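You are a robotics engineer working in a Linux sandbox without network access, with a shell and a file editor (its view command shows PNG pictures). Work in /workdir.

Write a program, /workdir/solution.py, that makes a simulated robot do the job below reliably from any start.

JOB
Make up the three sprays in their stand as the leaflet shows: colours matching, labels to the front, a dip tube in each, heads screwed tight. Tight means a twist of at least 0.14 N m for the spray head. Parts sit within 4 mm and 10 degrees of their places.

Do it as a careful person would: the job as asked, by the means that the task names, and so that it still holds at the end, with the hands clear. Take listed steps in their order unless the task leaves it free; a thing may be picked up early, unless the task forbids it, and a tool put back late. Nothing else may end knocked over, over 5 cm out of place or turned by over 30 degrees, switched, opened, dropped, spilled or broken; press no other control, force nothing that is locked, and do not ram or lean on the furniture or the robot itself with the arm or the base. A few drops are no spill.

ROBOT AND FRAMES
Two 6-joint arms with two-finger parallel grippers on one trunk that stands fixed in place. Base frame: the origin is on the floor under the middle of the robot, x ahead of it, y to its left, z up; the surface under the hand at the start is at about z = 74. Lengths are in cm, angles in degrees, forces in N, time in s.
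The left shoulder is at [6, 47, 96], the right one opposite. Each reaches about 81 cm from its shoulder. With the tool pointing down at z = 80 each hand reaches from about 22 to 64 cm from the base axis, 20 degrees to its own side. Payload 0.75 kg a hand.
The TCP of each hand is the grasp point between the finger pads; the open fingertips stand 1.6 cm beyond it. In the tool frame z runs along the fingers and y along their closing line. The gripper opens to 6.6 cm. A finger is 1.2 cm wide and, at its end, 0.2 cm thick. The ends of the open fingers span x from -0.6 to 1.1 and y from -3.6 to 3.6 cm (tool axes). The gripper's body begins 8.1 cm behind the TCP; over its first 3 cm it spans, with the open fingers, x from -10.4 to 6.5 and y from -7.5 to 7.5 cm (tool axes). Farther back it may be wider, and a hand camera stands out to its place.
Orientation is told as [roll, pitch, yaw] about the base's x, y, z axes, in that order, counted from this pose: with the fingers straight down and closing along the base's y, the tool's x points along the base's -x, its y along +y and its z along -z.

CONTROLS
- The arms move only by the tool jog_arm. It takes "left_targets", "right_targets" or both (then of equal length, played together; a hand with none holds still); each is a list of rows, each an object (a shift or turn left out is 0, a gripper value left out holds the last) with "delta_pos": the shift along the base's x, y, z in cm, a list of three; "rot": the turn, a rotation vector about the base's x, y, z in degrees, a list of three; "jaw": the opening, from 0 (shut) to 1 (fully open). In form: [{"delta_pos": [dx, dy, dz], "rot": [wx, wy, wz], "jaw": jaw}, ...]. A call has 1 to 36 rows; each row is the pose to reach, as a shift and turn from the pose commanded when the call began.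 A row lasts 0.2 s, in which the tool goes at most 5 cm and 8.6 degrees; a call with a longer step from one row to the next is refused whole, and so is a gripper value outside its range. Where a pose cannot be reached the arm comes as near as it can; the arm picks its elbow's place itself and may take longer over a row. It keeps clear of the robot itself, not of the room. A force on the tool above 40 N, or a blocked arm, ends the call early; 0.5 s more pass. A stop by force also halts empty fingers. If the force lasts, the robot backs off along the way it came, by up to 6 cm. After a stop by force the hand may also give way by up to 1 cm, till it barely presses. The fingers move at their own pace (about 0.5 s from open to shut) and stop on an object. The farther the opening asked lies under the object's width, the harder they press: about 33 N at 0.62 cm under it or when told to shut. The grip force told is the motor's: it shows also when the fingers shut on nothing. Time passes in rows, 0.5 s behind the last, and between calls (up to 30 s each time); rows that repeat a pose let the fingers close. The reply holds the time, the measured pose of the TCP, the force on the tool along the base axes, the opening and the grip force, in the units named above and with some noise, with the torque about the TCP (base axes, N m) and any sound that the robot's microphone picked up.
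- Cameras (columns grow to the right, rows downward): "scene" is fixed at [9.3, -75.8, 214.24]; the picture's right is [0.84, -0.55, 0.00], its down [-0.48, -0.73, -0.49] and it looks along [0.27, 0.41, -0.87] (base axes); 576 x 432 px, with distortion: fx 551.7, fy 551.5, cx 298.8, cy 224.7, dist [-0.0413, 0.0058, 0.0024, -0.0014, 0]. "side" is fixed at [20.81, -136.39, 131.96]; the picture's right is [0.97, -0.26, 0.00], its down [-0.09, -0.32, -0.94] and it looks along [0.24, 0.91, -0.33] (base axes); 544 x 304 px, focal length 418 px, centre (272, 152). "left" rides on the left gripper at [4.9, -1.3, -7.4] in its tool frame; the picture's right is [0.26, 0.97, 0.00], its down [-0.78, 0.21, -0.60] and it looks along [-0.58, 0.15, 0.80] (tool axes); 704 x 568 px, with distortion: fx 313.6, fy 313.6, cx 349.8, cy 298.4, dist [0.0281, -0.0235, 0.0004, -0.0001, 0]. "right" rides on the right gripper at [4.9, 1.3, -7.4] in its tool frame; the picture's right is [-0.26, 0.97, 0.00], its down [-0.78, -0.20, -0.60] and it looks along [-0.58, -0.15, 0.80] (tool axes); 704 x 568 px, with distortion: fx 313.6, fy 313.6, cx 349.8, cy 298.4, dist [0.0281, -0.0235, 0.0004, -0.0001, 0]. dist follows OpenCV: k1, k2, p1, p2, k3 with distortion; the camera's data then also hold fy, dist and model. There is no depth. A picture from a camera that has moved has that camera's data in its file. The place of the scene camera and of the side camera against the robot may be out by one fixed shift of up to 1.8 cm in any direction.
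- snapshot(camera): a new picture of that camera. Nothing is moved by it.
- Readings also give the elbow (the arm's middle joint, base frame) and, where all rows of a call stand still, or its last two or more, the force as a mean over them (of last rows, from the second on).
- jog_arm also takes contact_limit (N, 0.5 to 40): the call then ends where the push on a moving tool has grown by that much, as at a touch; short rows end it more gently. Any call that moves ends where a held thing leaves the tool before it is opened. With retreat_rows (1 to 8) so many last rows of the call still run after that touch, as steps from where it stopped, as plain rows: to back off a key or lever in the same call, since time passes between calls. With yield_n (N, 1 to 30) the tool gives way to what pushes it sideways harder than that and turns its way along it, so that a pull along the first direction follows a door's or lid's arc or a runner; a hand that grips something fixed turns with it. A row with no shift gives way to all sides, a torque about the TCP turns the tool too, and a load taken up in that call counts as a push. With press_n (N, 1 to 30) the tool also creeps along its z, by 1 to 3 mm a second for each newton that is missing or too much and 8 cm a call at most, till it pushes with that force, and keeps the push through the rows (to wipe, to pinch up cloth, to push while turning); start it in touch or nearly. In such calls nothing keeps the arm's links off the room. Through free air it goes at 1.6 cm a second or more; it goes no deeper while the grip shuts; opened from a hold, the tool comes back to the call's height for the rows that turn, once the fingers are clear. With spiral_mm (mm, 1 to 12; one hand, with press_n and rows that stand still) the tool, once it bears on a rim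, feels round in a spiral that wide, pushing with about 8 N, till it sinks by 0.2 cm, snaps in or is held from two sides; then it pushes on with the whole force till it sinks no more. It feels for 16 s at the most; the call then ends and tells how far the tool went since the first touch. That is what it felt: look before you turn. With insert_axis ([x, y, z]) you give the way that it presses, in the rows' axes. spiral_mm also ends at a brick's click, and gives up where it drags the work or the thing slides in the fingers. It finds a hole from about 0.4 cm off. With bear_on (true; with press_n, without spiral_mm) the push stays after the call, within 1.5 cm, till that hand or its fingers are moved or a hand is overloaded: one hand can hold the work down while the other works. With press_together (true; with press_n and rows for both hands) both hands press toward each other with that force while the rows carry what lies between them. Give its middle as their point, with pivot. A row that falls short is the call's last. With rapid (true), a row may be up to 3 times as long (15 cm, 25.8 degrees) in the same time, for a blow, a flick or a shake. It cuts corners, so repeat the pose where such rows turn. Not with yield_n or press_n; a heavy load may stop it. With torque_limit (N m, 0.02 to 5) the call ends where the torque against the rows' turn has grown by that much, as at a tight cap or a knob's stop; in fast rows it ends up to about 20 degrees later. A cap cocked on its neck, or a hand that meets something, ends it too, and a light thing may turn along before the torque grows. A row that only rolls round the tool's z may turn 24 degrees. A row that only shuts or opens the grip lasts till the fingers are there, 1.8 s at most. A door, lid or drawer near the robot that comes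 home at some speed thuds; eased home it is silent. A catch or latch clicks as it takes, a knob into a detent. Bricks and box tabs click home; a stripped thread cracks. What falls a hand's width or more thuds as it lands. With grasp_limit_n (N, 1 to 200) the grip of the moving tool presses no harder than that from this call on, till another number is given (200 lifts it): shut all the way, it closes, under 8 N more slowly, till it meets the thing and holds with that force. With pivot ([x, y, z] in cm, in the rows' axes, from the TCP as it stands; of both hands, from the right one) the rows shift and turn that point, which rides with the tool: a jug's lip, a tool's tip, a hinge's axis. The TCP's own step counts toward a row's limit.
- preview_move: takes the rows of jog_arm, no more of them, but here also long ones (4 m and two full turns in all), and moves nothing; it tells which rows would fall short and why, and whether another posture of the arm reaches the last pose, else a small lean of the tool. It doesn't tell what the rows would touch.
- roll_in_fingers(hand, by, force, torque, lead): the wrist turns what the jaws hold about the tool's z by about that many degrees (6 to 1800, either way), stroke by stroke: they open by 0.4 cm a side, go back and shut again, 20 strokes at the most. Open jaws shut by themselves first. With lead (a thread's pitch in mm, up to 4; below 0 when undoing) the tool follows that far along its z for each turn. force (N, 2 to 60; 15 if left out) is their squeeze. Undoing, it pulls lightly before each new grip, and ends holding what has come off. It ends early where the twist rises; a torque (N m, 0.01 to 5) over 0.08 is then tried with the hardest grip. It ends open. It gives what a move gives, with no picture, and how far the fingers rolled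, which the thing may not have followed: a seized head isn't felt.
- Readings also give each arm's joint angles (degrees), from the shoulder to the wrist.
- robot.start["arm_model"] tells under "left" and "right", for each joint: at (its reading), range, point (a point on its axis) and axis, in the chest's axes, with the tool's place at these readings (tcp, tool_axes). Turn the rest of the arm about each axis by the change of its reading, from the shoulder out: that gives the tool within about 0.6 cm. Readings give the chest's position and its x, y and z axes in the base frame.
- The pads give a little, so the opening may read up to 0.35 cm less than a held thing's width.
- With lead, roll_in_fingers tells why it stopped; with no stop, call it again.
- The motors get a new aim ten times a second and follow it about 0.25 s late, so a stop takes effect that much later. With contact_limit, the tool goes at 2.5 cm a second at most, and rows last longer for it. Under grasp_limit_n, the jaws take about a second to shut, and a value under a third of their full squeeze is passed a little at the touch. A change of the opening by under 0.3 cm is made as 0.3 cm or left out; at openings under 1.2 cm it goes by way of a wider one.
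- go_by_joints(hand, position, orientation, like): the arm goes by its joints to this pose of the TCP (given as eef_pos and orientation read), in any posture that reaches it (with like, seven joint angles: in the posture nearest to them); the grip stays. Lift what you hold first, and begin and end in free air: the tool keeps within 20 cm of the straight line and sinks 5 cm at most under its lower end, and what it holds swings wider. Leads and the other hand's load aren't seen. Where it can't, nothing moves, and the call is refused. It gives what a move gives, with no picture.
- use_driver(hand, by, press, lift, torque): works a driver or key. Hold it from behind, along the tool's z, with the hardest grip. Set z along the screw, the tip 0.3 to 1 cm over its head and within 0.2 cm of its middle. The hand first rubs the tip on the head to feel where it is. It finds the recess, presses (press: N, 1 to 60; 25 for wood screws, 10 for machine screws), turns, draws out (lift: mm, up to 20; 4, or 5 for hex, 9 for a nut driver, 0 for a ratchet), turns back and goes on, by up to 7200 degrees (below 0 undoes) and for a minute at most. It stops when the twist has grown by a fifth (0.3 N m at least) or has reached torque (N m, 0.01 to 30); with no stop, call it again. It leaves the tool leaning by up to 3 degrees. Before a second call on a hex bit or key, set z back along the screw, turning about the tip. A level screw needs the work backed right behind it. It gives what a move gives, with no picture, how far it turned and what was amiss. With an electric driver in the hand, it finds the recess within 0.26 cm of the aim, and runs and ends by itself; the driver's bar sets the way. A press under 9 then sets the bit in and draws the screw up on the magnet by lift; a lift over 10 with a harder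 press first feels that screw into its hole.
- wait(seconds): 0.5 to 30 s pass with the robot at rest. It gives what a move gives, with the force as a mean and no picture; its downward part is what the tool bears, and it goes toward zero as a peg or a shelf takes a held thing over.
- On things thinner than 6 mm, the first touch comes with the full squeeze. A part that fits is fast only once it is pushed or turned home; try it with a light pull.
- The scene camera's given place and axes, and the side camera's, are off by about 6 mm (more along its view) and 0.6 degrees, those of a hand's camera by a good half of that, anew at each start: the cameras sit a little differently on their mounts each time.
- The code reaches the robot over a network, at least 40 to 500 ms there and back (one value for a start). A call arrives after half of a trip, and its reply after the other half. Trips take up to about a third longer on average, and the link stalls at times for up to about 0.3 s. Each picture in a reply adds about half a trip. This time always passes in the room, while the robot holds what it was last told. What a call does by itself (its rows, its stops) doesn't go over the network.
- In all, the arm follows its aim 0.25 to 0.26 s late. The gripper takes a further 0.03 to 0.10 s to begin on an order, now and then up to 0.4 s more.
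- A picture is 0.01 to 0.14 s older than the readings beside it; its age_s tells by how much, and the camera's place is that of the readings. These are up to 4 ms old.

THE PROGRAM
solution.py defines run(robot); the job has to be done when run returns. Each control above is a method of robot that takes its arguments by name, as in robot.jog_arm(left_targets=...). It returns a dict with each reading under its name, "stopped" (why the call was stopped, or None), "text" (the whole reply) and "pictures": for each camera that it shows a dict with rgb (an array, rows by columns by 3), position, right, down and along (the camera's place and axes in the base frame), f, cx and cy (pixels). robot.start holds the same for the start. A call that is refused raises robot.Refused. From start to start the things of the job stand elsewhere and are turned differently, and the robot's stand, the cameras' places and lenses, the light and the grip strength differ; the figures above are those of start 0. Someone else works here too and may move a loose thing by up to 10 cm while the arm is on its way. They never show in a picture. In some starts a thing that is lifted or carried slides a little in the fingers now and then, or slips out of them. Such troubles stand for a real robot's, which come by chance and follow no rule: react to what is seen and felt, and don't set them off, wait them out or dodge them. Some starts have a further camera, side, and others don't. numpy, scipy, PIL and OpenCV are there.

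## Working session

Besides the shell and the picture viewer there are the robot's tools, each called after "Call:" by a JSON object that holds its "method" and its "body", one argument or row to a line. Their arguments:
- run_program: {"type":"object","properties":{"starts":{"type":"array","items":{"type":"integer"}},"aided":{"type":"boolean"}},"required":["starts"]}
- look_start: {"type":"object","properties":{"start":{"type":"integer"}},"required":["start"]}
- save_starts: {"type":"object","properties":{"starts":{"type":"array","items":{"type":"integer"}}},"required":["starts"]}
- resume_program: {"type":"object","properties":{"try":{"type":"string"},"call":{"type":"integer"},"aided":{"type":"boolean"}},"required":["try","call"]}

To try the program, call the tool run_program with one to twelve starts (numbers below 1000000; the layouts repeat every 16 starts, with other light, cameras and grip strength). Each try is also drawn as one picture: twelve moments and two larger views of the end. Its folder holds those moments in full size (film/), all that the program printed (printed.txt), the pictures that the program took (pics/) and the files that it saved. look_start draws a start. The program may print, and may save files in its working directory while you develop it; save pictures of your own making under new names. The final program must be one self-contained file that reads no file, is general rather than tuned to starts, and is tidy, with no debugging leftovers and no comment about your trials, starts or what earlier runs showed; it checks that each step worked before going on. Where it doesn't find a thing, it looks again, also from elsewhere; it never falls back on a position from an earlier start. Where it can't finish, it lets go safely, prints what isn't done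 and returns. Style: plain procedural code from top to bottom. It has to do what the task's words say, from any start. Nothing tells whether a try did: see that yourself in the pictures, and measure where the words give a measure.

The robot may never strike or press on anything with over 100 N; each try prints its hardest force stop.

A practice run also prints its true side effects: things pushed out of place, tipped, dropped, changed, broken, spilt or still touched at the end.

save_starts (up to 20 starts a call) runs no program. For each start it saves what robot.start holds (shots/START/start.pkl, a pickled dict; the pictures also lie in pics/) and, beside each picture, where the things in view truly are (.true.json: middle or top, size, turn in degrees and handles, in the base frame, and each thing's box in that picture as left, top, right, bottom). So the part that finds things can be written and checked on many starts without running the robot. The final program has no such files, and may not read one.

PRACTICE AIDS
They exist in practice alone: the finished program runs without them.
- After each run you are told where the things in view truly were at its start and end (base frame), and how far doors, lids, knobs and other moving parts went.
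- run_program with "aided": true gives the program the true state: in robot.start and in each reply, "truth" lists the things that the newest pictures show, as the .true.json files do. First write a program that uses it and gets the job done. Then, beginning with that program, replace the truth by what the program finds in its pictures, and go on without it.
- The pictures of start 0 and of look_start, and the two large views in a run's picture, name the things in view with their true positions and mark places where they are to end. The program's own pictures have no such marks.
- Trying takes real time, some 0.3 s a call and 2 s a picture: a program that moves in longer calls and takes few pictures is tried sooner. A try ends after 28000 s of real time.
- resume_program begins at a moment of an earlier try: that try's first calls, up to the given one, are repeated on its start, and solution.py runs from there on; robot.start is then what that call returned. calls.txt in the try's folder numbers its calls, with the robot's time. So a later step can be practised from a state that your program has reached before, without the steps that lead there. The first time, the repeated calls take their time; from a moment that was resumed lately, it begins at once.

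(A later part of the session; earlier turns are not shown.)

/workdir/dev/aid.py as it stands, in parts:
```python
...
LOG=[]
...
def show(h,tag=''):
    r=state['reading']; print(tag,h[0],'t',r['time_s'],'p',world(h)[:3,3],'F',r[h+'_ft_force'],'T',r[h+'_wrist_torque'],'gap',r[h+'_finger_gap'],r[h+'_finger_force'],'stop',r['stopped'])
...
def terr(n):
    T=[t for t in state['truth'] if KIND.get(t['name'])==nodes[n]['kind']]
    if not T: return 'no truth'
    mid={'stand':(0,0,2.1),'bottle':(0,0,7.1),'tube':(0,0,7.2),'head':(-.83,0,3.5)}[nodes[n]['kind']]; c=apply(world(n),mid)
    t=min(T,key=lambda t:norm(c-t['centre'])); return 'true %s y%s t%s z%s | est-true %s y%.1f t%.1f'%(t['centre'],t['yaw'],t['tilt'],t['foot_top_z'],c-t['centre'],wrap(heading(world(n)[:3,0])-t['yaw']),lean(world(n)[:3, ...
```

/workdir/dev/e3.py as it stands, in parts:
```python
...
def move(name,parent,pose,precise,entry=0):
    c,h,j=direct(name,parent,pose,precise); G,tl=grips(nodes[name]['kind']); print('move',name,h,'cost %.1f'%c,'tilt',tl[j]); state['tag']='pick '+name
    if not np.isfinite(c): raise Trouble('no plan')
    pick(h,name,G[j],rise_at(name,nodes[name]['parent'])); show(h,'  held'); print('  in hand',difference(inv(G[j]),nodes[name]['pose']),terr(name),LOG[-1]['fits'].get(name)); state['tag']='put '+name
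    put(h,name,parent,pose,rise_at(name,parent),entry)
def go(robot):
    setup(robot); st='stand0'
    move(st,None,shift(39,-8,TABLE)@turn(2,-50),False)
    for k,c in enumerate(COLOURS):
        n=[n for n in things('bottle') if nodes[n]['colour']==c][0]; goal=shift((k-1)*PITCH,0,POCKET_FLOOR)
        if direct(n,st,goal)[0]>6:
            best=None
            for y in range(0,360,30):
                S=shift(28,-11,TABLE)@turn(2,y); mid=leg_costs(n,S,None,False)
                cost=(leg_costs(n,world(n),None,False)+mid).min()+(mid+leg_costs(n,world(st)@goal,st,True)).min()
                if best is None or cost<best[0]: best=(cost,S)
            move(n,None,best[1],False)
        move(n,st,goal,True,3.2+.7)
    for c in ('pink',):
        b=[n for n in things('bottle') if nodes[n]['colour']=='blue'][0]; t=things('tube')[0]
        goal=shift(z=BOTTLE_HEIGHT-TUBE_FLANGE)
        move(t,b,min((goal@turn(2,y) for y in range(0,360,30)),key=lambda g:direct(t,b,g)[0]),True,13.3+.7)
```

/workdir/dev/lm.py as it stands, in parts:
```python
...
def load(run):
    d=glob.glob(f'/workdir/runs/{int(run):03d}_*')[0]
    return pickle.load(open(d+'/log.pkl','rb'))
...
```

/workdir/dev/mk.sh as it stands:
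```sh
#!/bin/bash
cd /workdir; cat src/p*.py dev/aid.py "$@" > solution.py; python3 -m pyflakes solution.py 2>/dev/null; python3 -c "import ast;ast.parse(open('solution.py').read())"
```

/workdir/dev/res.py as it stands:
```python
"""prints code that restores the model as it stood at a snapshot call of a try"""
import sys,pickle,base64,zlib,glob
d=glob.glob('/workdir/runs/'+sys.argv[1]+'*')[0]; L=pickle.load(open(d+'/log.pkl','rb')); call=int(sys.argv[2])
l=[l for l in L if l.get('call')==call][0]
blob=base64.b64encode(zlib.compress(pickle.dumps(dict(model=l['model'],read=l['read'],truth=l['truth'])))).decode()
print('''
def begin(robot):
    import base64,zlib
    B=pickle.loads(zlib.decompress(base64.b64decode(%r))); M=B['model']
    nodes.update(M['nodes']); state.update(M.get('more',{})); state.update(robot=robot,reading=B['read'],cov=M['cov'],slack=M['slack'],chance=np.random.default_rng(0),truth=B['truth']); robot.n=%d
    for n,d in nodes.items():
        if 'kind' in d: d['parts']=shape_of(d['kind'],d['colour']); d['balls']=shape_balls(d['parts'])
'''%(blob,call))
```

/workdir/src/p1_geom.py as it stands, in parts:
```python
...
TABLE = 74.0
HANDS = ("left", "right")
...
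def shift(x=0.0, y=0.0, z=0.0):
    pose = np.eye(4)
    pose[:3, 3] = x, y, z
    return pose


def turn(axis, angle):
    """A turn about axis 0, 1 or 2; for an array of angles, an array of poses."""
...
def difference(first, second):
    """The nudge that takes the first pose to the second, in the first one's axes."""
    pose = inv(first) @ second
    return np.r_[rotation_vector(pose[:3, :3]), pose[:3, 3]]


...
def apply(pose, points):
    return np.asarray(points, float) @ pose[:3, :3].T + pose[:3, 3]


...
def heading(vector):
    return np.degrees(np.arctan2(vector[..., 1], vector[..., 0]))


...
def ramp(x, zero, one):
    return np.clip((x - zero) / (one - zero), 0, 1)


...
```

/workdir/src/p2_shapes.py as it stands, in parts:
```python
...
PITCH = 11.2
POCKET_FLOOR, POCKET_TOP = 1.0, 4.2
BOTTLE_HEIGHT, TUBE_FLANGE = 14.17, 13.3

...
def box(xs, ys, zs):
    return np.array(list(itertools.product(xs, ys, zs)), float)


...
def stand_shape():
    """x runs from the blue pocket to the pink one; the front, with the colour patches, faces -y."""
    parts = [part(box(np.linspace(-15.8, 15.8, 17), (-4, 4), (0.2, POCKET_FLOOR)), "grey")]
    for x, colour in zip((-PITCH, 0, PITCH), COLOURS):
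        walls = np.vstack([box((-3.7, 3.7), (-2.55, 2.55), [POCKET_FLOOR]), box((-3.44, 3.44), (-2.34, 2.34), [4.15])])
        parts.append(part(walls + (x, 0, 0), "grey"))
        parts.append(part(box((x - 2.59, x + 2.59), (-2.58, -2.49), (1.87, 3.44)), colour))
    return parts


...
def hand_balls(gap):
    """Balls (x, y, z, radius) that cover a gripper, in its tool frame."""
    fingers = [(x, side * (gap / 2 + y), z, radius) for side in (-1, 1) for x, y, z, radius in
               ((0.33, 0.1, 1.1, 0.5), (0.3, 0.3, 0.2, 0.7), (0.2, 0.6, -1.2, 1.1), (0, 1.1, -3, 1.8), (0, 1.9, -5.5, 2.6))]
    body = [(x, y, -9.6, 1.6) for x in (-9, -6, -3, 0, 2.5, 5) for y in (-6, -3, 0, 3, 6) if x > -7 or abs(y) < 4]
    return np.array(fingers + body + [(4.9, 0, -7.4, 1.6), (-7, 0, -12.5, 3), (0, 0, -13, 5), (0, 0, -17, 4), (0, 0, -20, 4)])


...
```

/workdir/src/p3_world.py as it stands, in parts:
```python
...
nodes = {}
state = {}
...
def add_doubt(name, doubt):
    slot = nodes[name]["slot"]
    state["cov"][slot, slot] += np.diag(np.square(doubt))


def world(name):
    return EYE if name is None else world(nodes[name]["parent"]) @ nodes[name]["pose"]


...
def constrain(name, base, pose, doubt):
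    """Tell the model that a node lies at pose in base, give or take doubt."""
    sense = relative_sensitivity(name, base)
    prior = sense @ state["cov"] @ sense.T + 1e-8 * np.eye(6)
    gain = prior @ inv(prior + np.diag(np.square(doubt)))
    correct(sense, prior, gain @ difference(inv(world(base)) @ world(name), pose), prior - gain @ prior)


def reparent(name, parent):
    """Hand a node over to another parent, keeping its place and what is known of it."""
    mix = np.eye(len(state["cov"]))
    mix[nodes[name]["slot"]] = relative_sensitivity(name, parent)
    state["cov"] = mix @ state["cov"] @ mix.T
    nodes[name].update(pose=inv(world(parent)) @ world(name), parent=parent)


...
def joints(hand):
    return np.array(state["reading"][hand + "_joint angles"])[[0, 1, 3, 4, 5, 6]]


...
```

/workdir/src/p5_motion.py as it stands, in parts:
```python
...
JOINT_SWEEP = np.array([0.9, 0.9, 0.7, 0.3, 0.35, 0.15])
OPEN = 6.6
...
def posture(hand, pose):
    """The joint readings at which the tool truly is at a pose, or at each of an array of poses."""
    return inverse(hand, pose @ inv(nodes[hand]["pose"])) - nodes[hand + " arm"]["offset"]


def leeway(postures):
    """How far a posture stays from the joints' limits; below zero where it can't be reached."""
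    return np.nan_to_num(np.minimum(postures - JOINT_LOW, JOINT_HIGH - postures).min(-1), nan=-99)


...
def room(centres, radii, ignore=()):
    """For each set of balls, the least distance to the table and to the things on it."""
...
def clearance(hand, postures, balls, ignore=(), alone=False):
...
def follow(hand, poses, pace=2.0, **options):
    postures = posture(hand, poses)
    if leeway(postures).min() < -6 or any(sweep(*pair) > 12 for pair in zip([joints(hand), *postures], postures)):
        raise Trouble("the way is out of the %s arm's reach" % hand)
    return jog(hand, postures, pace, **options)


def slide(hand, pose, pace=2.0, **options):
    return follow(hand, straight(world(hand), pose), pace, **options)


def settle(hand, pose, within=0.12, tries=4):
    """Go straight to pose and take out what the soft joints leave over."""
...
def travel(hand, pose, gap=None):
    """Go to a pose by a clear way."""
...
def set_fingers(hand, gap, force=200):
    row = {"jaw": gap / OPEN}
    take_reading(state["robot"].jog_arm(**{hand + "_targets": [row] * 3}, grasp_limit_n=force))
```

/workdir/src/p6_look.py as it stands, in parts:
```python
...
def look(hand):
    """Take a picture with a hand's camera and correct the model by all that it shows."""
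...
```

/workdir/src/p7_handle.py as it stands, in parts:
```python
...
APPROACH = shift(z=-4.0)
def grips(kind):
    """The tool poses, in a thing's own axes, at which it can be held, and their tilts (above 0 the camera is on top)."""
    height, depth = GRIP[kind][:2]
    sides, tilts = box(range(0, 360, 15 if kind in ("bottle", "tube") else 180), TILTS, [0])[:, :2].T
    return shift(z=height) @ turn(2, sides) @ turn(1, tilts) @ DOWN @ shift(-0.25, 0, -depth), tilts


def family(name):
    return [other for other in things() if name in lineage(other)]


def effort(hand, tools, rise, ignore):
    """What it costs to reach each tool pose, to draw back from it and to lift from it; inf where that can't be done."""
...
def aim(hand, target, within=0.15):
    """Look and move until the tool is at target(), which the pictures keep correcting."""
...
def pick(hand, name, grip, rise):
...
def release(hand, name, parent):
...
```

Call:
{"method": "resume_program", "body": {
  "try": "009_start12",
  "call": 23,
  "aided": true
}}

```text
start 12: the program ran to its end; ended at 86 s after 44 calls; force stops 0; side effects: none; picture: runs/010_start12/film.png
truly, at the start (base frame, cm): spray stand middle [47.4, -6.4, 76.1], turned -94.0 degrees; refill bottle middle [47.0, 16.2, 81.9], turned -116.0 degrees; dip tube middle [53.5, 32.1, 82.0], turned 86.0 degrees; refill bottle middle [40.7, 33.4, 81.9], turned 2.0 degrees; dip tube middle [53.0, 24.6, 82.0], turned 86.0 degrees; refill bottle middle [43.9, 25.4, 81.9], turned 1.0 degrees; dip tube middle [52.8, 17.4, 82.0], turned 86.0 degrees; spray head middle [36.5, -46.1, 79.7], turned -8.0 degrees; spray head middle [38.5, -31.1, 79.7], turned -8.0 degrees; spray head middle [39.5, -38.9, 79.7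], turned -8.0 degrees; spray head board middle [39.3, -38.8, 75.7], turned -98.0 degrees
truly, at the end (base frame, cm): spray stand middle [40.3, -11.9, 76.4], turned -84.0 degrees; refill bottle middle [47.0, 16.2, 81.9], turned -116.0 degrees; dip tube middle [53.5, 32.1, 82.0], turned 86.0 degrees; refill bottle middle [40.7, 33.4, 81.9], turned 2.0 degrees; dip tube middle [53.0, 24.6, 82.0], turned 86.0 degrees; refill bottle middle [43.9, 25.4, 81.9], turned 1.0 degrees; dip tube middle [52.8, 17.4, 82.0], turned 86.0 degrees; spray head middle [36.5, -46.7, 79.7], turned -8.0 degrees; spray head middle [38.5, -31.6, 79.7], turned -8.0 degrees; spray head middle [39.5, -39.4, 79.7], turned -8.0 degrees; spray head board middle [39.4, -39.4, 75.7], turned -98.0 degrees; bottle and tube board middle [47.7, 25.1, 77.0], turned -94.0 degrees; spray leaflet middle [75.6, -36.9, 87.3], turned -96.0 degrees
closed [-0.03 -0.02 -0.  ] F [-16.57, -15.13, 4.56] T [0.17, -0.47, -0.07] 4.93 23.4
(-0.7, -0.7, 0) (0, 0, 0) None [-0.06 -0.11 -0.08] F [22.79, 19.65, 1.54] T [-0.19, 0.59, 0.26] 4.93 23.3
(-0.7, -0.7, 0) (0, 0, 0) None [-0.75 -0.68 -0.06] F [22.27, 20.22, 0.08] T [-0.07, 0.23, 0.05] 4.93 23.2
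(-0.7, -0.7, 0) (0, 0, 0) None [-1.46 -1.41 -0.06] F [22.85, 20.32, 0.13] T [-0.17, 0.6, 0.09] 4.93 23.2
(-0.7, -0.7, 0) (0, 0, 0) None [-2.18 -2.06 -0.15] F [22.31, 20.17, 0.15] T [-0.18, 0.62, 0.07] 4.93 22.9
(-0.7, -0.7, 0) (0, 0, 0) None [-2.92 -2.68 -0.1 ] F [21.56, 19.92, -0.19] T [-0.19, 0.52, 0.12] 4.93 23.2
(-0.7, -0.7, 0) (0, 0, 0) None [-3.65 -3.43 -0.19] F [21.87, 20.17, 0.13] T [-0.24, 0.63, 0.05] 4.93 22.8
(-0.7, -0.7, 0) (0, 0, 0) None [-4.35 -4.14 -0.19] F [20.7, 19.61, 0.24] T [-0.2, 0.58, 0.02] 4.93 22.4
(-0.7, -0.7, 0) (0, 0, 0) None [-5.09 -4.82 -0.15] F [20.17, 18.78, -0.06] T [-0.13, 0.41, -0.04] 4.93 23.5
true [42.4, -10.7, 76.1] y-95.0 t0 z[74.0, 78.2] | est-true [4.99 4.3  0.  ] y1.3 t0.0
(0, 0, 0) (0, 0, 5) None [-5.21 -5.05 -0.15] F [9.69, 10.65, 0.1] T [0.08, -0.47, -0.78] 4.98 23.0
(0, 0, 0) (0, 0, 5) None [-5.39 -5.36 -0.12] F [-2.32, -0.29, 0.0] T [0.06, -0.59, -0.9] 5.08 23.2
(0, 0, 0) (0, 0, 5) None [-5.59 -5.5  -0.09] F [-5.75, -3.67, -0.12] T [-0.11, -0.31, -1.12] 5.21 22.5
(0, 0, 0) (0, 0, 5) None [-5.55 -5.61 -0.05] F [-9.84, -6.32, 0.09] T [-0.23, -0.72, -1.66] 5.36 23.1
(0, 0, 0) (0, 0, 5) None [-5.66 -5.58 -0.01] F [-11.44, -7.37, 0.35] T [-0.16, -0.83, -1.75] 5.58 23.5
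true [41.7, -11.2, 76.1] y-91.0 t1 z[74.0, 78.3] | est-true [5.69 4.8  0.  ] y-2.7 t0.0
(0, 0, 1) (0, 0, 0) None [-5.78 -5.63  0.12] F [-3.7, 0.0, -5.7] T [-0.15, -0.69, -1.4] 5.58 22.8
(0, 0, 1) (0, 0, 0) None [-5.99 -5.77  0.16] F [-0.16, 2.78, -11.49] T [0.18, -0.86, -1.03] 5.56 23.1
(0, 0, 1) (0, 0, 0) None [-6.15 -5.88  0.29] F [3.8, 5.33, -16.56] T [0.33, -0.72, -0.85] 5.53 22.6
(0, 0, 1) (0, 0, 0) None [-6.41 -6.2   0.41] F [3.67, 5.45, -21.37] T [0.32, -0.56, -0.61] 5.46 22.9
(0, 0, 1) (0, 0, 0) None [-6.61 -6.28  0.59] F [5.89, 6.96, -24.62] T [0.32, -0.54, -0.46] 5.4 22.6
true [40.5, -11.9, 76.4] y-85.0 t6 z[73.9, 79.0] | est-true [ 6.89  5.5  -0.3 ] y-8.7 t0.0
```

```bash
cd /workdir && python3 - <<'EOF'
p='dev/e3.py'; s=open(p).read()
s=s.replace("    move(st,None,shift(39,-8,TABLE)@turn(2,-50),False)\n","    drag(st,-1,np.array([32.5,0.]))\n")
s=s.replace("def go(robot):",'''def drag(st,end,goal):
    S=world(st); hitch=apply(S,(end*PITCH,0,0))[:2]; tail=apply(S,(-end*10,0,0))[:2]; path=[]
    for p in np.linspace(hitch,goal,16):
        u=(p-tail)/norm(p-tail); tail=p-21.2*u; path.append(shift(*p,TABLE)@turn(2,heading(u*end))@shift(-end*PITCH))
    path=np.array(path); G,tl=grips('stand'); G=shift(end*PITCH)@G; best=(np.inf,)
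    for h in HANDS:
        for g,t in zip(G,tl):
            q=posture(h,path@g); c=effort(h,path@g,0,[st]).max()+(t/30)**2+3*ramp(q[:,2].min(),70,30)
            if c<best[0]: best=(c,h,g,t,q[:,2].min())
    c,h,g,t,q3=best; print('drag',h,c,t,q3); state['tag']='drag'
    travel(h,world(st)@g@APPROACH,OPEN); aim(h,lambda:world(st)@g@APPROACH,.4); settle(h,world(st)@g); set_fingers(h,0); show(h,'  closed')
    reparent(st,h); add_doubt(st,(.3,.3,3,.5,.3,.1))
    for k in range(1,16,5):
        stop=follow(h,path[k:k+5]@inv(nodes[st]['pose']),1); show(h,'  dragging')
        if stop: break
    release(h,st,None); print('  dragged',terr(st),'plan',path[-1][:2,3],heading(path[-1][:3,0]),'call',state['robot'].n)
def go(robot):''')
open(p,'w').write(s)
EOF
dev/mk.sh dev/e3.py
```

```text
(no output)
```

Call:
{"method": "run_program", "body": {
  "starts": [12],
  "aided": true
}}

```text
start 12: the program ran to its end; ended at 327 s after 252 calls; force stops 0; side effects: none; picture: runs/011_start12/film.png
truly, at the start (base frame, cm): spray stand middle [47.4, -6.4, 76.1], turned -94.0 degrees; refill bottle middle [47.0, 16.2, 81.9], turned -116.0 degrees; dip tube middle [53.5, 32.1, 82.0], turned 86.0 degrees; refill bottle middle [40.7, 33.4, 81.9], turned 2.0 degrees; dip tube middle [53.0, 24.6, 82.0], turned 86.0 degrees; refill bottle middle [43.9, 25.4, 81.9], turned 1.0 degrees; dip tube middle [52.8, 17.4, 82.0], turned 86.0 degrees; spray head middle [36.5, -46.1, 79.7], turned -8.0 degrees; spray head middle [38.5, -31.1, 79.7], turned -8.0 degrees; spray head middle [39.5, -38.9, 79.7], turned -8.0 degrees; spray head board middle [39.3, -38.8, 75.7], turned -98.0 degrees
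truly, at the end (base frame, cm): spray stand middle [37.7, -9.8, 76.1], turned -54.0 degrees; refill bottle middle [31.2, -0.8, 82.3], turned -55.0 degrees; dip tube middle [31.2, -0.8, 83.4], turned -54.0 degrees; refill bottle middle [37.8, -9.8, 82.3], turned -54.0 degrees; dip tube middle [53.0, 24.6, 82.0], turned 86.0 degrees; refill bottle middle [44.4, -18.8, 82.3], turned -53.0 degrees; dip tube middle [52.8, 17.4, 82.0], turned 86.0 degrees; spray head middle [36.5, -46.1, 79.7], turned -8.0 degrees; spray head middle [38.5, -31.1, 79.7], turned -8.0 degrees; spray head middle [39.5, -38.9, 79.7], turned -8.0 degrees; spray head board middle [39.3, -38.8, 75.7], turned -98.0 degrees; bottle and tube board middle [47.7, 25.1, 77.0], turned -94.0 degrees
, 86.4] y1.0 t1 z[79.3, 93.5] | est-true [-0.11 -0.03 -0.07] y-0.1 t0.7 (87, np.float64(0.71), 0.9)
  down l t 239.4 p [ 27.87 -10.6   88.28] F [2.5, -3.5, 3.2] T [0.21, 0.09, -0.04] gap 2.35 16.9 stop None
     left [-0.1  -0.19 -0.12 -0.1  -0.14  0.26]
  seat l t 240.3 p [ 28.02 -10.67  87.88] F [-7.8, 19.5, 0.3] T [-0.01, 0.06, 0.02] gap 2.35 16.4 stop None
     left [-0.1  -0.09 -0.01 -0.06 -0.   -0.14]
  put bottle2 true [28.1, -11.2, 81.1] y0.0 t0 z[74.0, 88.2] | est-true [-0.02  0.04 -0.05] y0.1 t0.4 [ 0.37  0.06  0.05  0.08 -0.11 -0.05] call 192
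move bottle2 right cost 0.0 tilt 0.0
  held r t 266.7 p [ 28.35 -11.3   92.53] F [-0.3, 1.2, -7.6] T [0.25, -0.1, 0.01] gap 2.31 17.7 stop None
  in hand [-0.11  0.42 -0.47 -0.04 -0.03 -0.32] true [28.0, -11.3, 85.4] y0.0 t0 z[78.3, 92.6] | est-true [ 0.11 -0.01 -0.04] y-0.1 t0.4 (111, np.float64(0.67), 1.3)
  hover true [44.4, -18.5, 86.3] y-54.0 t1 z[79.2, 93.5] | est-true [-0.03 -0.2  -0.13] y-0.4 t0.1
  hover r t 274.5 p [ 44.49 -18.8   93.4 ] F [-8.5, -7.3, 0.1] T [-0.12, 0.25, 0.02] gap 2.31 17.7 stop None
  down r t 276.4 p [ 44.55 -18.87  89.79] F [1.4, 1.3, 4.0] T [-0.06, 0.25, -0.01] gap 2.31 17.1 stop None
     left [-0.23  0.2   0.18  0.04 -0.03  0.28]
  seat r t 277.3 p [ 44.57 -18.88  89.33] F [2.9, 2.2, 8.2] T [-0.25, 0.32, 0.08] gap 2.31 17.6 stop None
     left [-0.03  0.01  0.04  0.05 -0.05 -0.18]
  put bottle2 true [44.4, -18.8, 82.3] y-53.0 t0 z[75.2, 89.4] | est-true [-0.09 -0.22 -0.42] y-1.3 t1.2 [ 0.1   1.17 -0.24  0.01 -0.15 -0.39] call 220
move tube0 left cost 1.0 tilt 8.0
  held l t 304.3 p [53.53 31.34 96.93] F [0.3, -0.4, -5.7] T [-0.02, -0.26, -0.01] gap 1.1 15.3 stop None
  in hand [ 0.45 -0.03 -0.53 -0.12  0.12 -0.03] true [53.4, 32.0, 89.0] y86.0 t1 z[81.8, 96.2] | est-true [-0.02 -0.31 -0.06] y-0.0 t0.7 (48, np.float64(0.48), 0.3)
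  hover true [31.2, -0.9, 97.4] y-55.0 t1 z[90.2, 104.7] | est-true [ 0.11  0.2  -0.1 ] y-0.3 t0.3
  hover l t 317.5 p [ 31.04  -0.58 105.29] F [10.6, -19.9, 7.6] T [-0.05, 0.08, 0.0] gap 1.1 15.0 stop None
  down l t 321.7 p [30.83 -0.49 91.41] F [0.2, -0.7, 4.7] T [0.22, 0.18, 0.03] gap 1.1 15.1 stop None
     left [-0.19 -0.02  0.22  0.11 -0.04  0.14]
  seat l t 322.6 p [30.88 -0.46 91.21] F [-0.9, 3.6, 6.0] T [0.25, 0.03, 0.05] gap 1.1 15.0 stop None
     left [ 0.13  0.15 -0.26  0.12  0.01 -0.07]
  put tube0 true [31.2, -0.8, 83.4] y-54.0 t0 z[76.2, 90.6] | est-true [-0.08  0.12 -0.33] y-1.2 t0.0 [-0.21 -0.   -0.35 -0.07 -0.12 -0.23] call 252
```

```bash
cd /workdir && cut -c1-210 runs/011_start12/printed.txt | head -48; python3 - <<'EOF'
import pickle,numpy as np
L=pickle.load(open('/workdir/runs/011_start12/log.pkl','rb'))
print(len(L),[(i,l.get('call'),l['tag']) for i,l in enumerate(L)][-8:])
EOF
```

```text
{'bottle0': 'blue', 'bottle1': 'green', 'bottle2': 'pink', 'head0': 'blue', 'head1': 'green', 'head2': 'pink'}
drag left 3.6173004064248873 -8.0 45.13028213047772
  closed l t 34.4 p [48.21  4.53 77.5 ] F [-14.0, 14.0, 3.7] T [-0.25, -0.01, -0.02] gap 4.93 22.6 stop None
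  dragging l t 36.9 p [44.59  4.57 76.96] F [18.4, -6.6, -6.9] T [0.0, -0.14, -0.35] gap 5.11 22.5 stop None
  dragging l t 39.4 p [37.73  1.63 76.67] F [16.7, -6.0, -9.2] T [0.23, -0.16, -0.15] gap 5.08 22.8 stop None
  dragging l t 41.5 p [31.67 -0.92 76.71] F [14.8, -20.2, -17.6] T [0.05, 0.02, -0.06] gap 5.01 23.2 stop None
  dragged true [37.7, -9.8, 76.1] y-54.0 t0 z[74.0, 78.2] | est-true [ 0.33 -0.59  1.48] y2.5 t2.1 plan [39.6  -8.66] -50.64159480433435 call 29
move bottle0 left cost 0.0 tilt 0.0
  held l t 58.6 p [47.03 16.   93.07] F [0.2, -0.8, -6.3] T [-0.11, -0.24, 0.01] gap 2.3 17.9 stop None
  in hand [-0.13 -0.62  0.65  0.17  0.11  0.29] true [47.0, 16.2, 86.2] y-116.0 t1 z[79.0, 93.3] | est-true [-0.08 -0.11  0.31] y-0.0 t0.3 (116, np.float64(0.3), 1.0)
  hover true [31.4, -0.6, 86.1] y-55.0 t1 z[79.0, 93.3] | est-true [ 0.05 -0.09  0.61] y0.7 t0.1
  hover l t 90.2 p [31.56 -0.63 93.31] F [-6.6, 14.7, -3.3] T [-0.17, -0.01, -0.02] gap 2.3 17.1 stop None
  down l t 92.2 p [31.62 -0.7  90.05] F [1.3, -1.6, 3.6] T [0.24, 0.06, -0.02] gap 2.3 17.4 stop None
     left [-0.15 -0.06  0.24  0.11  0.04  0.67]
  seat l t 93.0 p [31.61 -0.69 89.48] F [4.7, -9.0, 15.2] T [0.5, 0.2, 0.05] gap 2.31 17.7 stop None
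     left [-0.24 -0.04  0.15  0.11  0.04  0.1 ]
  put bottle0 true [31.2, -0.8, 82.3] y-54.0 t0 z[75.2, 89.4] | est-true [0.1  0.06 0.26] y-0.0 t0.5 [ 0.59 -0.55  0.02  0.04  0.06 -0.2 ] call 79
move bottle1 left cost 1.3 tilt 15.0
  held l t 141.8 p [40.67 33.93 93.4 ] F [1.0, -0.8, -7.5] T [-0.11, -0.25, 0.04] gap 2.31 17.6 stop None
  in hand [ 0.65 -0.06  0.34  0.01  0.17 -0.25] true [40.8, 33.6, 86.4] y3.0 t1 z[79.3, 93.6] | est-true [-0.1   0.   -0.01] y-0.3 t0.7 (84, np.float64(0.77), 1.0)
  down l t 160.2 p [ 28.16 -10.48  88.36] F [2.1, -3.1, 3.9] T [0.27, 0.05, -0.02] gap 2.31 17.8 stop None
     left [0.07 0.05 0.21 0.05 0.13 0.26]
  seat l t 161.1 p [ 28.05 -10.71  88.24] F [1.8, -3.5, 4.6] T [0.26, 0.16, -0.01] gap 2.31 17.4 stop None
     left [-0.41 -0.24 -0.2  -0.14  0.03  0.07]
  put bottle1 true [28.1, -11.4, 81.1] y0.0 t0 z[74.0, 88.2] | est-true [ 0.03  0.07 -0.17] y-0.2 t0.4 [-0.09  0.36 -0.17  0.09 -0.34 -0.17] call 135
move bottle1 right cost 0.0 tilt 0.0
  held r t 187.6 p [ 28.4  -11.39  92.21] F [0.7, 0.7, -7.1] T [0.26, -0.11, -0.02] gap 2.43 17.5 stop None
  in hand [ 0.3   0.12 -0.46  0.05  0.05  0.01] true [28.1, -11.4, 85.5] y0.0 t0 z[78.4, 92.6] | est-true [ 0.06  0.02 -0.13] y-0.0 t0.7 (113, np.float64(0.73), 0.8)
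  hover true [37.7, -9.5, 86.4] y-54.0 t1 z[79.2, 93.6] | est-true [ 0.05 -0.22 -0.11] y-0.2 t0.4
  hover r t 197.0 p [37.92 -9.79 93.17] F [7.4, 8.5, -3.8] T [0.06, -0.17, 0.0] gap 2.42 17.4 stop None
  down r t 198.9 p [37.92 -9.71 89.84] F [1.0, 0.7, 5.1] T [-0.14, 0.17, -0.01] gap 2.42 17.2 stop None
     left [ 0.09 -0.02  0.42 -0.09 -0.02  0.61]
  seat r t 199.8 p [38.02 -9.77 89.11] F [0.9, 1.1, 7.5] T [-0.2, 0.32, 0.01] gap 2.42 17.3 stop None
     left [ 0.12  0.07 -0.35  0.01 -0.07 -0.12]
  put bottle1 true [37.8, -9.8, 82.3] y-54.0 t0 z[75.2, 89.4] | est-true [ 0.08 -0.14 -0.12] y-0.1 t0.6 [ 0.9   0.29 -0.07  0.18  0.07 -0.15] call 167
move bottle2 left cost 1.3 tilt 15.0
  held l t 228.6 p [43.79 25.68 93.2 ] F [0.6, 0.5, -6.6] T [-0.14, -0.22, 0.06] gap 2.35 16.4 stop None
  in hand [ 0.18  0.79 -0.   -0.21  0.03 -0.11] true [43.8, 25.3, 86.4] y1.0 t1 z[79.3, 93.5] | est-true [-0.11 -0.03 -0.07] y-0.1 t0.7 (87, np.float64(0.71), 0.9)
  down l t 239.4 p [ 27.87 -10.6   88.28] F [2.5, -3.5, 3.2] T [0.21, 0.09, -0.04] gap 2.35 16.9 stop None
     left [-0.1  -0.19 -0.12 -0.1  -0.14  0.26]
  seat l t 240.3 p [ 28.02 -10.67  87.88] F [-7.8, 19.5, 0.3] T [-0.01, 0.06, 0.02] gap 2.35 16.4 stop None
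     left [-0.1  -0.09 -0.01 -0.06 -0.   -0.14]
  put bottle2 true [28.1, -11.2, 81.1] y0.0 t0 z[74.0, 88.2] | est-true [-0.02  0.04 -0.05] y0.1 t0.4 [ 0.37  0.06  0.05  0.08 -0.11 -0.05] call 192
move bottle2 right cost 0.0 tilt 0.0
  held r t 266.7 p [ 28.35 -11.3   92.53] F [-0.3, 1.2, -7.6] T [0.25, -0.1, 0.01] gap 2.31 17.7 stop None
  in hand [-0.11  0.42 -0.47 -0.04 -0.03 -0.32] true [28.0, -11.3, 85.4] y0.0 t0 z[78.3, 92.6] | est-true [ 0.11 -0.01 -0.04] y-0.1 t0.4 (111, np.float64(0.67), 1.3)
  hover true [44.4, -18.5, 86.3] y-54.0 t1 z[79.2, 93.5] | est-true [-0.03 -0.2  -0.13] y-0.4 t0.1
  hover r t 274.5 p [ 44.49 -18.8   93.4 ] F [-8.5, -7.3, 0.1] T [-0.12, 0.25, 0.02] gap 2.31 17.7 stop None
57 [(49, 227, 'pick tube0'), (50, 232, 'pick tube0'), (51, 236, 'pick tube0'), (52, 239, 'put tube0'), (53, 243, 'put tube0'), (54, 246, 'put tube0'), (55, 252, 'put tube0'), (56, None, 'end')]
```

View /workdir/runs/011_start12/film.png

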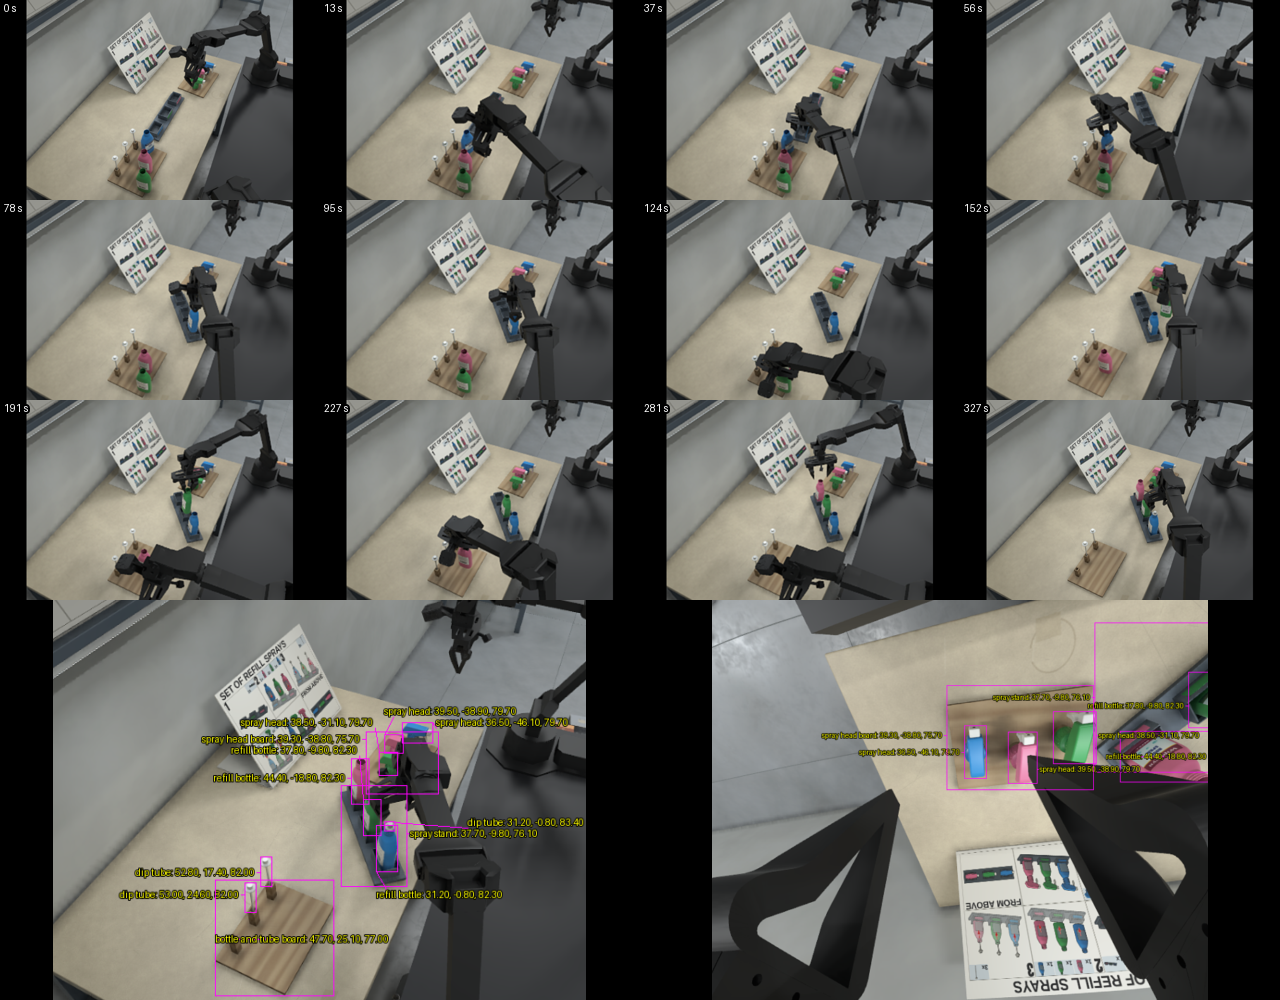

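```bash
cd /workdir && sed -i 's/POCKET_FLOOR, POCKET_TOP = 1.0, 4.2/POCKET_FLOOR, POCKET_TOP = 1.2, 4.2/; s/BOTTLE_HEIGHT, TUBE_FLANGE = 14.17, 13.3/BOTTLE_HEIGHT, TUBE_FLANGE = 14.2, 13.25/; s/(-4, 4), (0.2, POCKET_FLOOR))/(-4, 4), (0.2, 1.05))/' src/p2_shapes.py && sed -i 's/shift(-0.25, 0, -depth), tilts/shift(0 if kind == "head" else -0.25, 0, -depth), tilts/' src/p7_handle.py && cat >> src/p6_look.py <<'EOF'
def viewpoints(hand, point, distances, slopes, ignore=()):
    """Tool poses from which the hand's camera has a clear sight of a point, and the bearing and cost of each."""
    bearing, slope, roll = box(range(0, 360, 15), slopes, range(0, 360, 30)).T
    sights = shift(*point) @ turn(2, bearing) @ turn(1, 90 + slope) @ turn(2, roll)
    cameras = np.concatenate([sights @ shift(z=-distance) @ turn(0, -15) for distance in distances])
    tools = cameras @ inv(nodes[hand + " camera"]["pose"])
    postures = posture(hand, tools)
    good = leeway(postures) > 4
    tools, postures, eyes = tools[good], postures[good], cameras[good, None, :3, 3]
    free = clearance(hand, postures, hand_balls(OPEN))
    sight = room(point + (eyes - point) * np.linspace(0.15, 1, 12)[:, None], 0, [*ignore, TABLE])
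    costs = np.where(free > 2, 3 * ramp(free, 6, 2) + 6 * ramp(sight, 2.5, 0) + norm((postures - joints(hand)) * JOINT_SWEEP, axis=1) / 50, np.inf)
    return tools, np.tile(bearing, len(distances))[good], costs


EOF
cat > dev/e5.py <<'EOF'
def go(robot):
    h='right'; b='bottle0'; n='head0'; G,tl=grips('head'); t0=time.time()
    for k in range(3): constrain('bottle%d'%k,'stand0',shift((k-1)*PITCH,0,POCKET_FLOOR),(2,2,2,.1,.1,.02))
    constrain('tube0',b,shift(z=1)@turn(2,heading(nodes['tube0']['pose'][:3,0])),(2,2,200,.1,.1,.05))
    g=G[0]; state['tag']='pick head'
    pick(h,n,g,4.5); show(h,'held'); print('in hand',difference(inv(g),nodes[n]['pose']),terr(n),LOG[-1]['fits'].get(n))
    yaw=max(range(0,360,10),key=lambda y:-np.nan_to_num(abs(posture(h,world(b)@shift(z=16)@turn(2,y)@g)[5]+130),nan=999))
    tgt=lambda up:(lambda: shift(*apply(world(b),(0,0,BOTTLE_HEIGHT+up)))@turn(2,heading(world(b)[:3,0])+yaw)@inv(nodes[n]['pose']))
    travel(h,tgt(2.2)()); state['tag']='hover'; aim(h,tgt(2.2),.2); print('hover',terr(n),joints(h))
    pt=apply(world(b),(0,0,15)); T,be,c=viewpoints('left',pt,(22,),(10,20),family(b)); travel('left',T[c.argmin()]); print('obs',be[c.argmin()],c.min())
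    look('left'); print(terr(n),terr(b),LOG[-1]['fits'])
    settle(h,tgt(.5)(),.08); look('left'); look(h); print('low',difference(world(h),tgt(.5)()),terr(n),terr(b),'call',robot.n)
    settle(h,tgt(.5)(),.08)
    for up in(0,-.5,-1,-1.5,-2,-2.5):
        slide(h,tgt(up)(),.5,touch=True); look('left'); show(h,'  %.1f'%up); print('     rel',difference(world(b),world(n)),terr(n),'call',robot.n)
    print(time.time()-t0)
EOF
python3 dev/res.py 011 252 > dev/_r.py && dev/mk.sh dev/e3.py dev/_r.py dev/e5.py
```

```text
(no output)
```

Call:
{"method": "resume_program", "body": {
  "try": "011_start12",
  "call": 252,
  "aided": true
}}

```text
start 12: the program ran to its end; ended at 397 s after 59 calls; force stops 0; side effects: refill blue head is still touched; picture: runs/012_start12/film.png
truly, at the start (base frame, cm): spray stand middle [47.4, -6.4, 76.1], turned -94.0 degrees; refill bottle middle [47.0, 16.2, 81.9], turned -116.0 degrees; dip tube middle [53.5, 32.1, 82.0], turned 86.0 degrees; refill bottle middle [40.7, 33.4, 81.9], turned 2.0 degrees; dip tube middle [53.0, 24.6, 82.0], turned 86.0 degrees; refill bottle middle [43.9, 25.4, 81.9], turned 1.0 degrees; dip tube middle [52.8, 17.4, 82.0], turned 86.0 degrees; spray head middle [36.5, -46.1, 79.7], turned -8.0 degrees; spray head middle [38.5, -31.1, 79.7], turned -8.0 degrees; spray head middle [39.5, -38.9, 79.7], turned -8.0 degrees; spray head board middle [39.3, -38.8, 75.7], turned -98.0 degrees
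truly, at the end (base frame, cm): spray stand middle [37.7, -9.8, 76.1], turned -54.0 degrees; refill bottle middle [31.2, -0.6, 82.3], turned -54.0 degrees; refill bottle middle [37.8, -9.8, 82.3], turned -54.0 degrees; dip tube middle [53.0, 24.6, 82.0], turned 86.0 degrees; refill bottle middle [44.4, -18.8, 82.3], turned -53.0 degrees; dip tube middle [52.8, 17.4, 82.0], turned 86.0 degrees; spray head middle [32.2, -0.5, 92.1], turned -174.0 degrees; spray head middle [38.5, -31.1, 79.7], turned -8.0 degrees; spray head middle [39.4, -38.9, 79.7], turned -8.0 degrees; bottle and tube board middle [47.7, 25.1, 77.0], turned -94.0 degrees; spray head board middle [39.3, -38.9, 75.7], turned -98.0 degrees
 84.2] y-8.0 t0 z[80.6, 87.7] | est-true [-0.02 -0.09 -0.01] y0.1 t0.8 (157, np.float64(0.82), 0.6)
hover true [32.1, -0.6, 95.1] y-175.0 t1 z[91.6, 98.7] | est-true [-0.19 -0.05  0.12] y0.4 t0.2 [  61.1   35.5   53.9    1.8   88.7 -126.7]
obs 285.0 1.286283545810806
true [32.1, -0.6, 95.1] y-175.0 t1 z[91.6, 98.7] | est-true [-0.17 -0.03  0.01] y0.3 t0.2 true [31.2, -0.8, 82.3] y-55.0 t0 z[75.2, 89.4] | est-true [0.   0.1  0.05] y0.1 t0.3 {'stand0': (72, np.float64(0.75), 1.7), 'bottle0': (84, np.float64(0.51), 1.3), 'bottle1': (43, np.float64(0.42), 0.3), 'bottle2': (27, np.float64(0.33), 0.4), 'head0': (101, np.float64(0.72), 2.3), 'tube0': (24, np.float64(0.0), 0.0)}
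low [ 0.07 -0.16 -0.23 -0.01  0.03  0.05] true [32.1, -0.6, 93.5] y-175.0 t1 z[90.0, 97.0] | est-true [-0.09 -0.02 -0.01] y0.1 t0.2 true [31.2, -0.8, 82.3] y-55.0 t0 z[75.2, 89.4] | est-true [-0.01  0.1   0.04] y0.3 t0.2 call 289
  0.0 r t 381.8 p [31.35 -0.83 94.73] F [1.2, 2.6, 4.0] T [-0.24, 0.05, 0.03] gap 2.2 23.5 stop None
     rel [  -0.34   -0.33 -120.25    0.13   -0.04   14.04] true [32.1, -0.8, 92.8] y-175.0 t1 z[89.2, 96.3] | est-true [-0.04  0.03 -0.03] y0.2 t0.3 call 296
  -0.5 r t 384.3 p [31.24 -0.78 94.38] F [1.8, 2.3, 4.5] T [-0.2, 0.19, 0.03] gap 2.2 23.1 stop None
     rel [  -0.09   -0.43 -120.28    0.05   -0.11   13.69] true [32.0, -0.7, 92.4] y-175.0 t0 z[88.9, 95.9] | est-true [-0.04 -0.03  0.03] y0.2 t0.2 call 299
  -1.0 r t 387.0 p [31.29 -0.67 94.13] F [5.6, 9.1, 13.0] T [-0.49, 0.13, -0.05] gap 2.2 23.2 stop None
     rel [  -0.07    0.05 -120.     -0.02    0.03   13.44] true [32.1, -0.6, 92.1] y-174.0 t0 z[88.6, 95.6] | est-true [-0.08 -0.01  0.07] y-0.5 t0.2 call 302
  -1.5 r t 389.8 p [31.31 -0.61 94.14] F [6.5, 10.4, 16.8] T [-0.48, 0.18, 0.01] gap 2.2 23.4 stop None
     rel [  -0.03    0.64 -119.99   -0.08    0.12   13.45] true [32.1, -0.6, 92.1] y-174.0 t0 z[88.6, 95.6] | est-true [-0.05  0.07  0.09] y-0.5 t0.7 call 305
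  -2.0 r t 392.9 p [31.35 -0.59 94.1 ] F [0.8, 0.9, 16.2] T [-0.23, 0.12, -0.02] gap 2.21 23.3 stop None
     rel [   0.13    1.33 -119.95   -0.1     0.21   13.41] true [32.1, -0.5, 92.1] y-174.0 t0 z[88.6, 95.6] | est-true [-0.    0.01  0.06] y-0.5 t1.2 call 308
  -2.5 r t 396.5 p [31.38 -0.51 94.07] F [3.4, 5.9, 21.8] T [-0.68, 0.06, -0.01] gap 2.22 23.0 stop None
     rel [   0.18    2.05 -120.04   -0.17    0.32   13.38] true [32.2, -0.5, 92.1] y-174.0 t1 z[88.6, 95.6] | est-true [-0.07  0.1   0.03] y-0.6 t1.8 call 311
183.6314127445221
```

```bash
cd /workdir && ls -la --time-style=full-iso runs/008*/printed.txt runs/007*/printed.txt runs/008*/solution.py | awk '{print $7,$9}'; for d in runs/008*; do tail -1 $d/calls.txt; done; cat > dev/e6.py <<'EOF'
def tt(k):
    T=[t for t in state['truth'] if t['name']==k]; t=min(T,key=lambda t:norm(np.array(t['centre'][:2])-(31,-1))); return '%s y%s t%s z%s'%(t['centre'][:2],t['yaw'],t['tilt'],t['foot_top_z'][0])
def go(robot):
    h='right'; b='bottle0'; n='head0'; t0=time.time(); state['tag']='screw'
    set_fingers(h,0,200); total=0
    G=shift(z=-.3)@world(h); z0=world(h)[2,3]
    for stroke in range(5):
        while joints(h)[5]<150:
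            G=G@turn(2,22.5); G[2,3]=world(h)[2,3]-.3; total+=22.5
            stop=slide(h,G,touch=True,torque_limit=.25); r=state['reading']
            print(total,'q6 %.0f dz %.2f'%(joints(h)[5],world(h)[2,3]-z0),r[h+'_ft_force'],r[h+'_wrist_torque'][2],r[h+'_finger_gap'],stop and stop[:60],'| head',tt('spray head'),'| bot',tt('refill bottle'))
            if stop: break
        look('left'); print('call',robot.n,state['reading']['time_s'],time.time()-t0)
        if stop: print(r['text']); break
        Z=world(h)[2,3]; set_fingers(h,OPEN); G[2,3]=Z; slide(h,shift(z=3.6)@G); G=G@turn(2,-90)@turn(2,-90); travel(h,shift(z=3.6)@G); print('   free',tt('spray head')); settle(h,G); set_fingers(h,0); G[2,3]-=.3
EOF
python3 dev/res.py 012 302 > dev/_r.py && dev/mk.sh dev/e3.py dev/_r.py dev/e6.py; python3 dev/lm.py 12 3 .75 4-9
```

```text
12:29:18.045761424 runs/007_start1/printed.txt
12:29:19.137761470 runs/007_start2/printed.txt
12:29:19.441761483 runs/007_start4/printed.txt
12:57:33.339124392 runs/008_start1/printed.txt
12:52:53.003902401 runs/008_start1/solution.py
12:57:01.708437278 runs/008_start12/printed.txt
12:52:27.809646590 runs/008_start12/solution.py
12:57:20.312559215 runs/008_start15/printed.txt
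12:52:27.956813036 runs/008_start15/solution.py
12:57:00.430114394 runs/008_start2/printed.txt
12:52:27.744321254 runs/008_start2/solution.py
12:57:50.130675382 runs/008_start7/printed.txt
12:52:27.739976671 runs/008_start7/solution.py
120 164.4 s jog_arm
95 143.9 s jog_arm
92 151.7 s jog_arm
95 142.2 s jog_arm
97 181.9 s jog_arm
```

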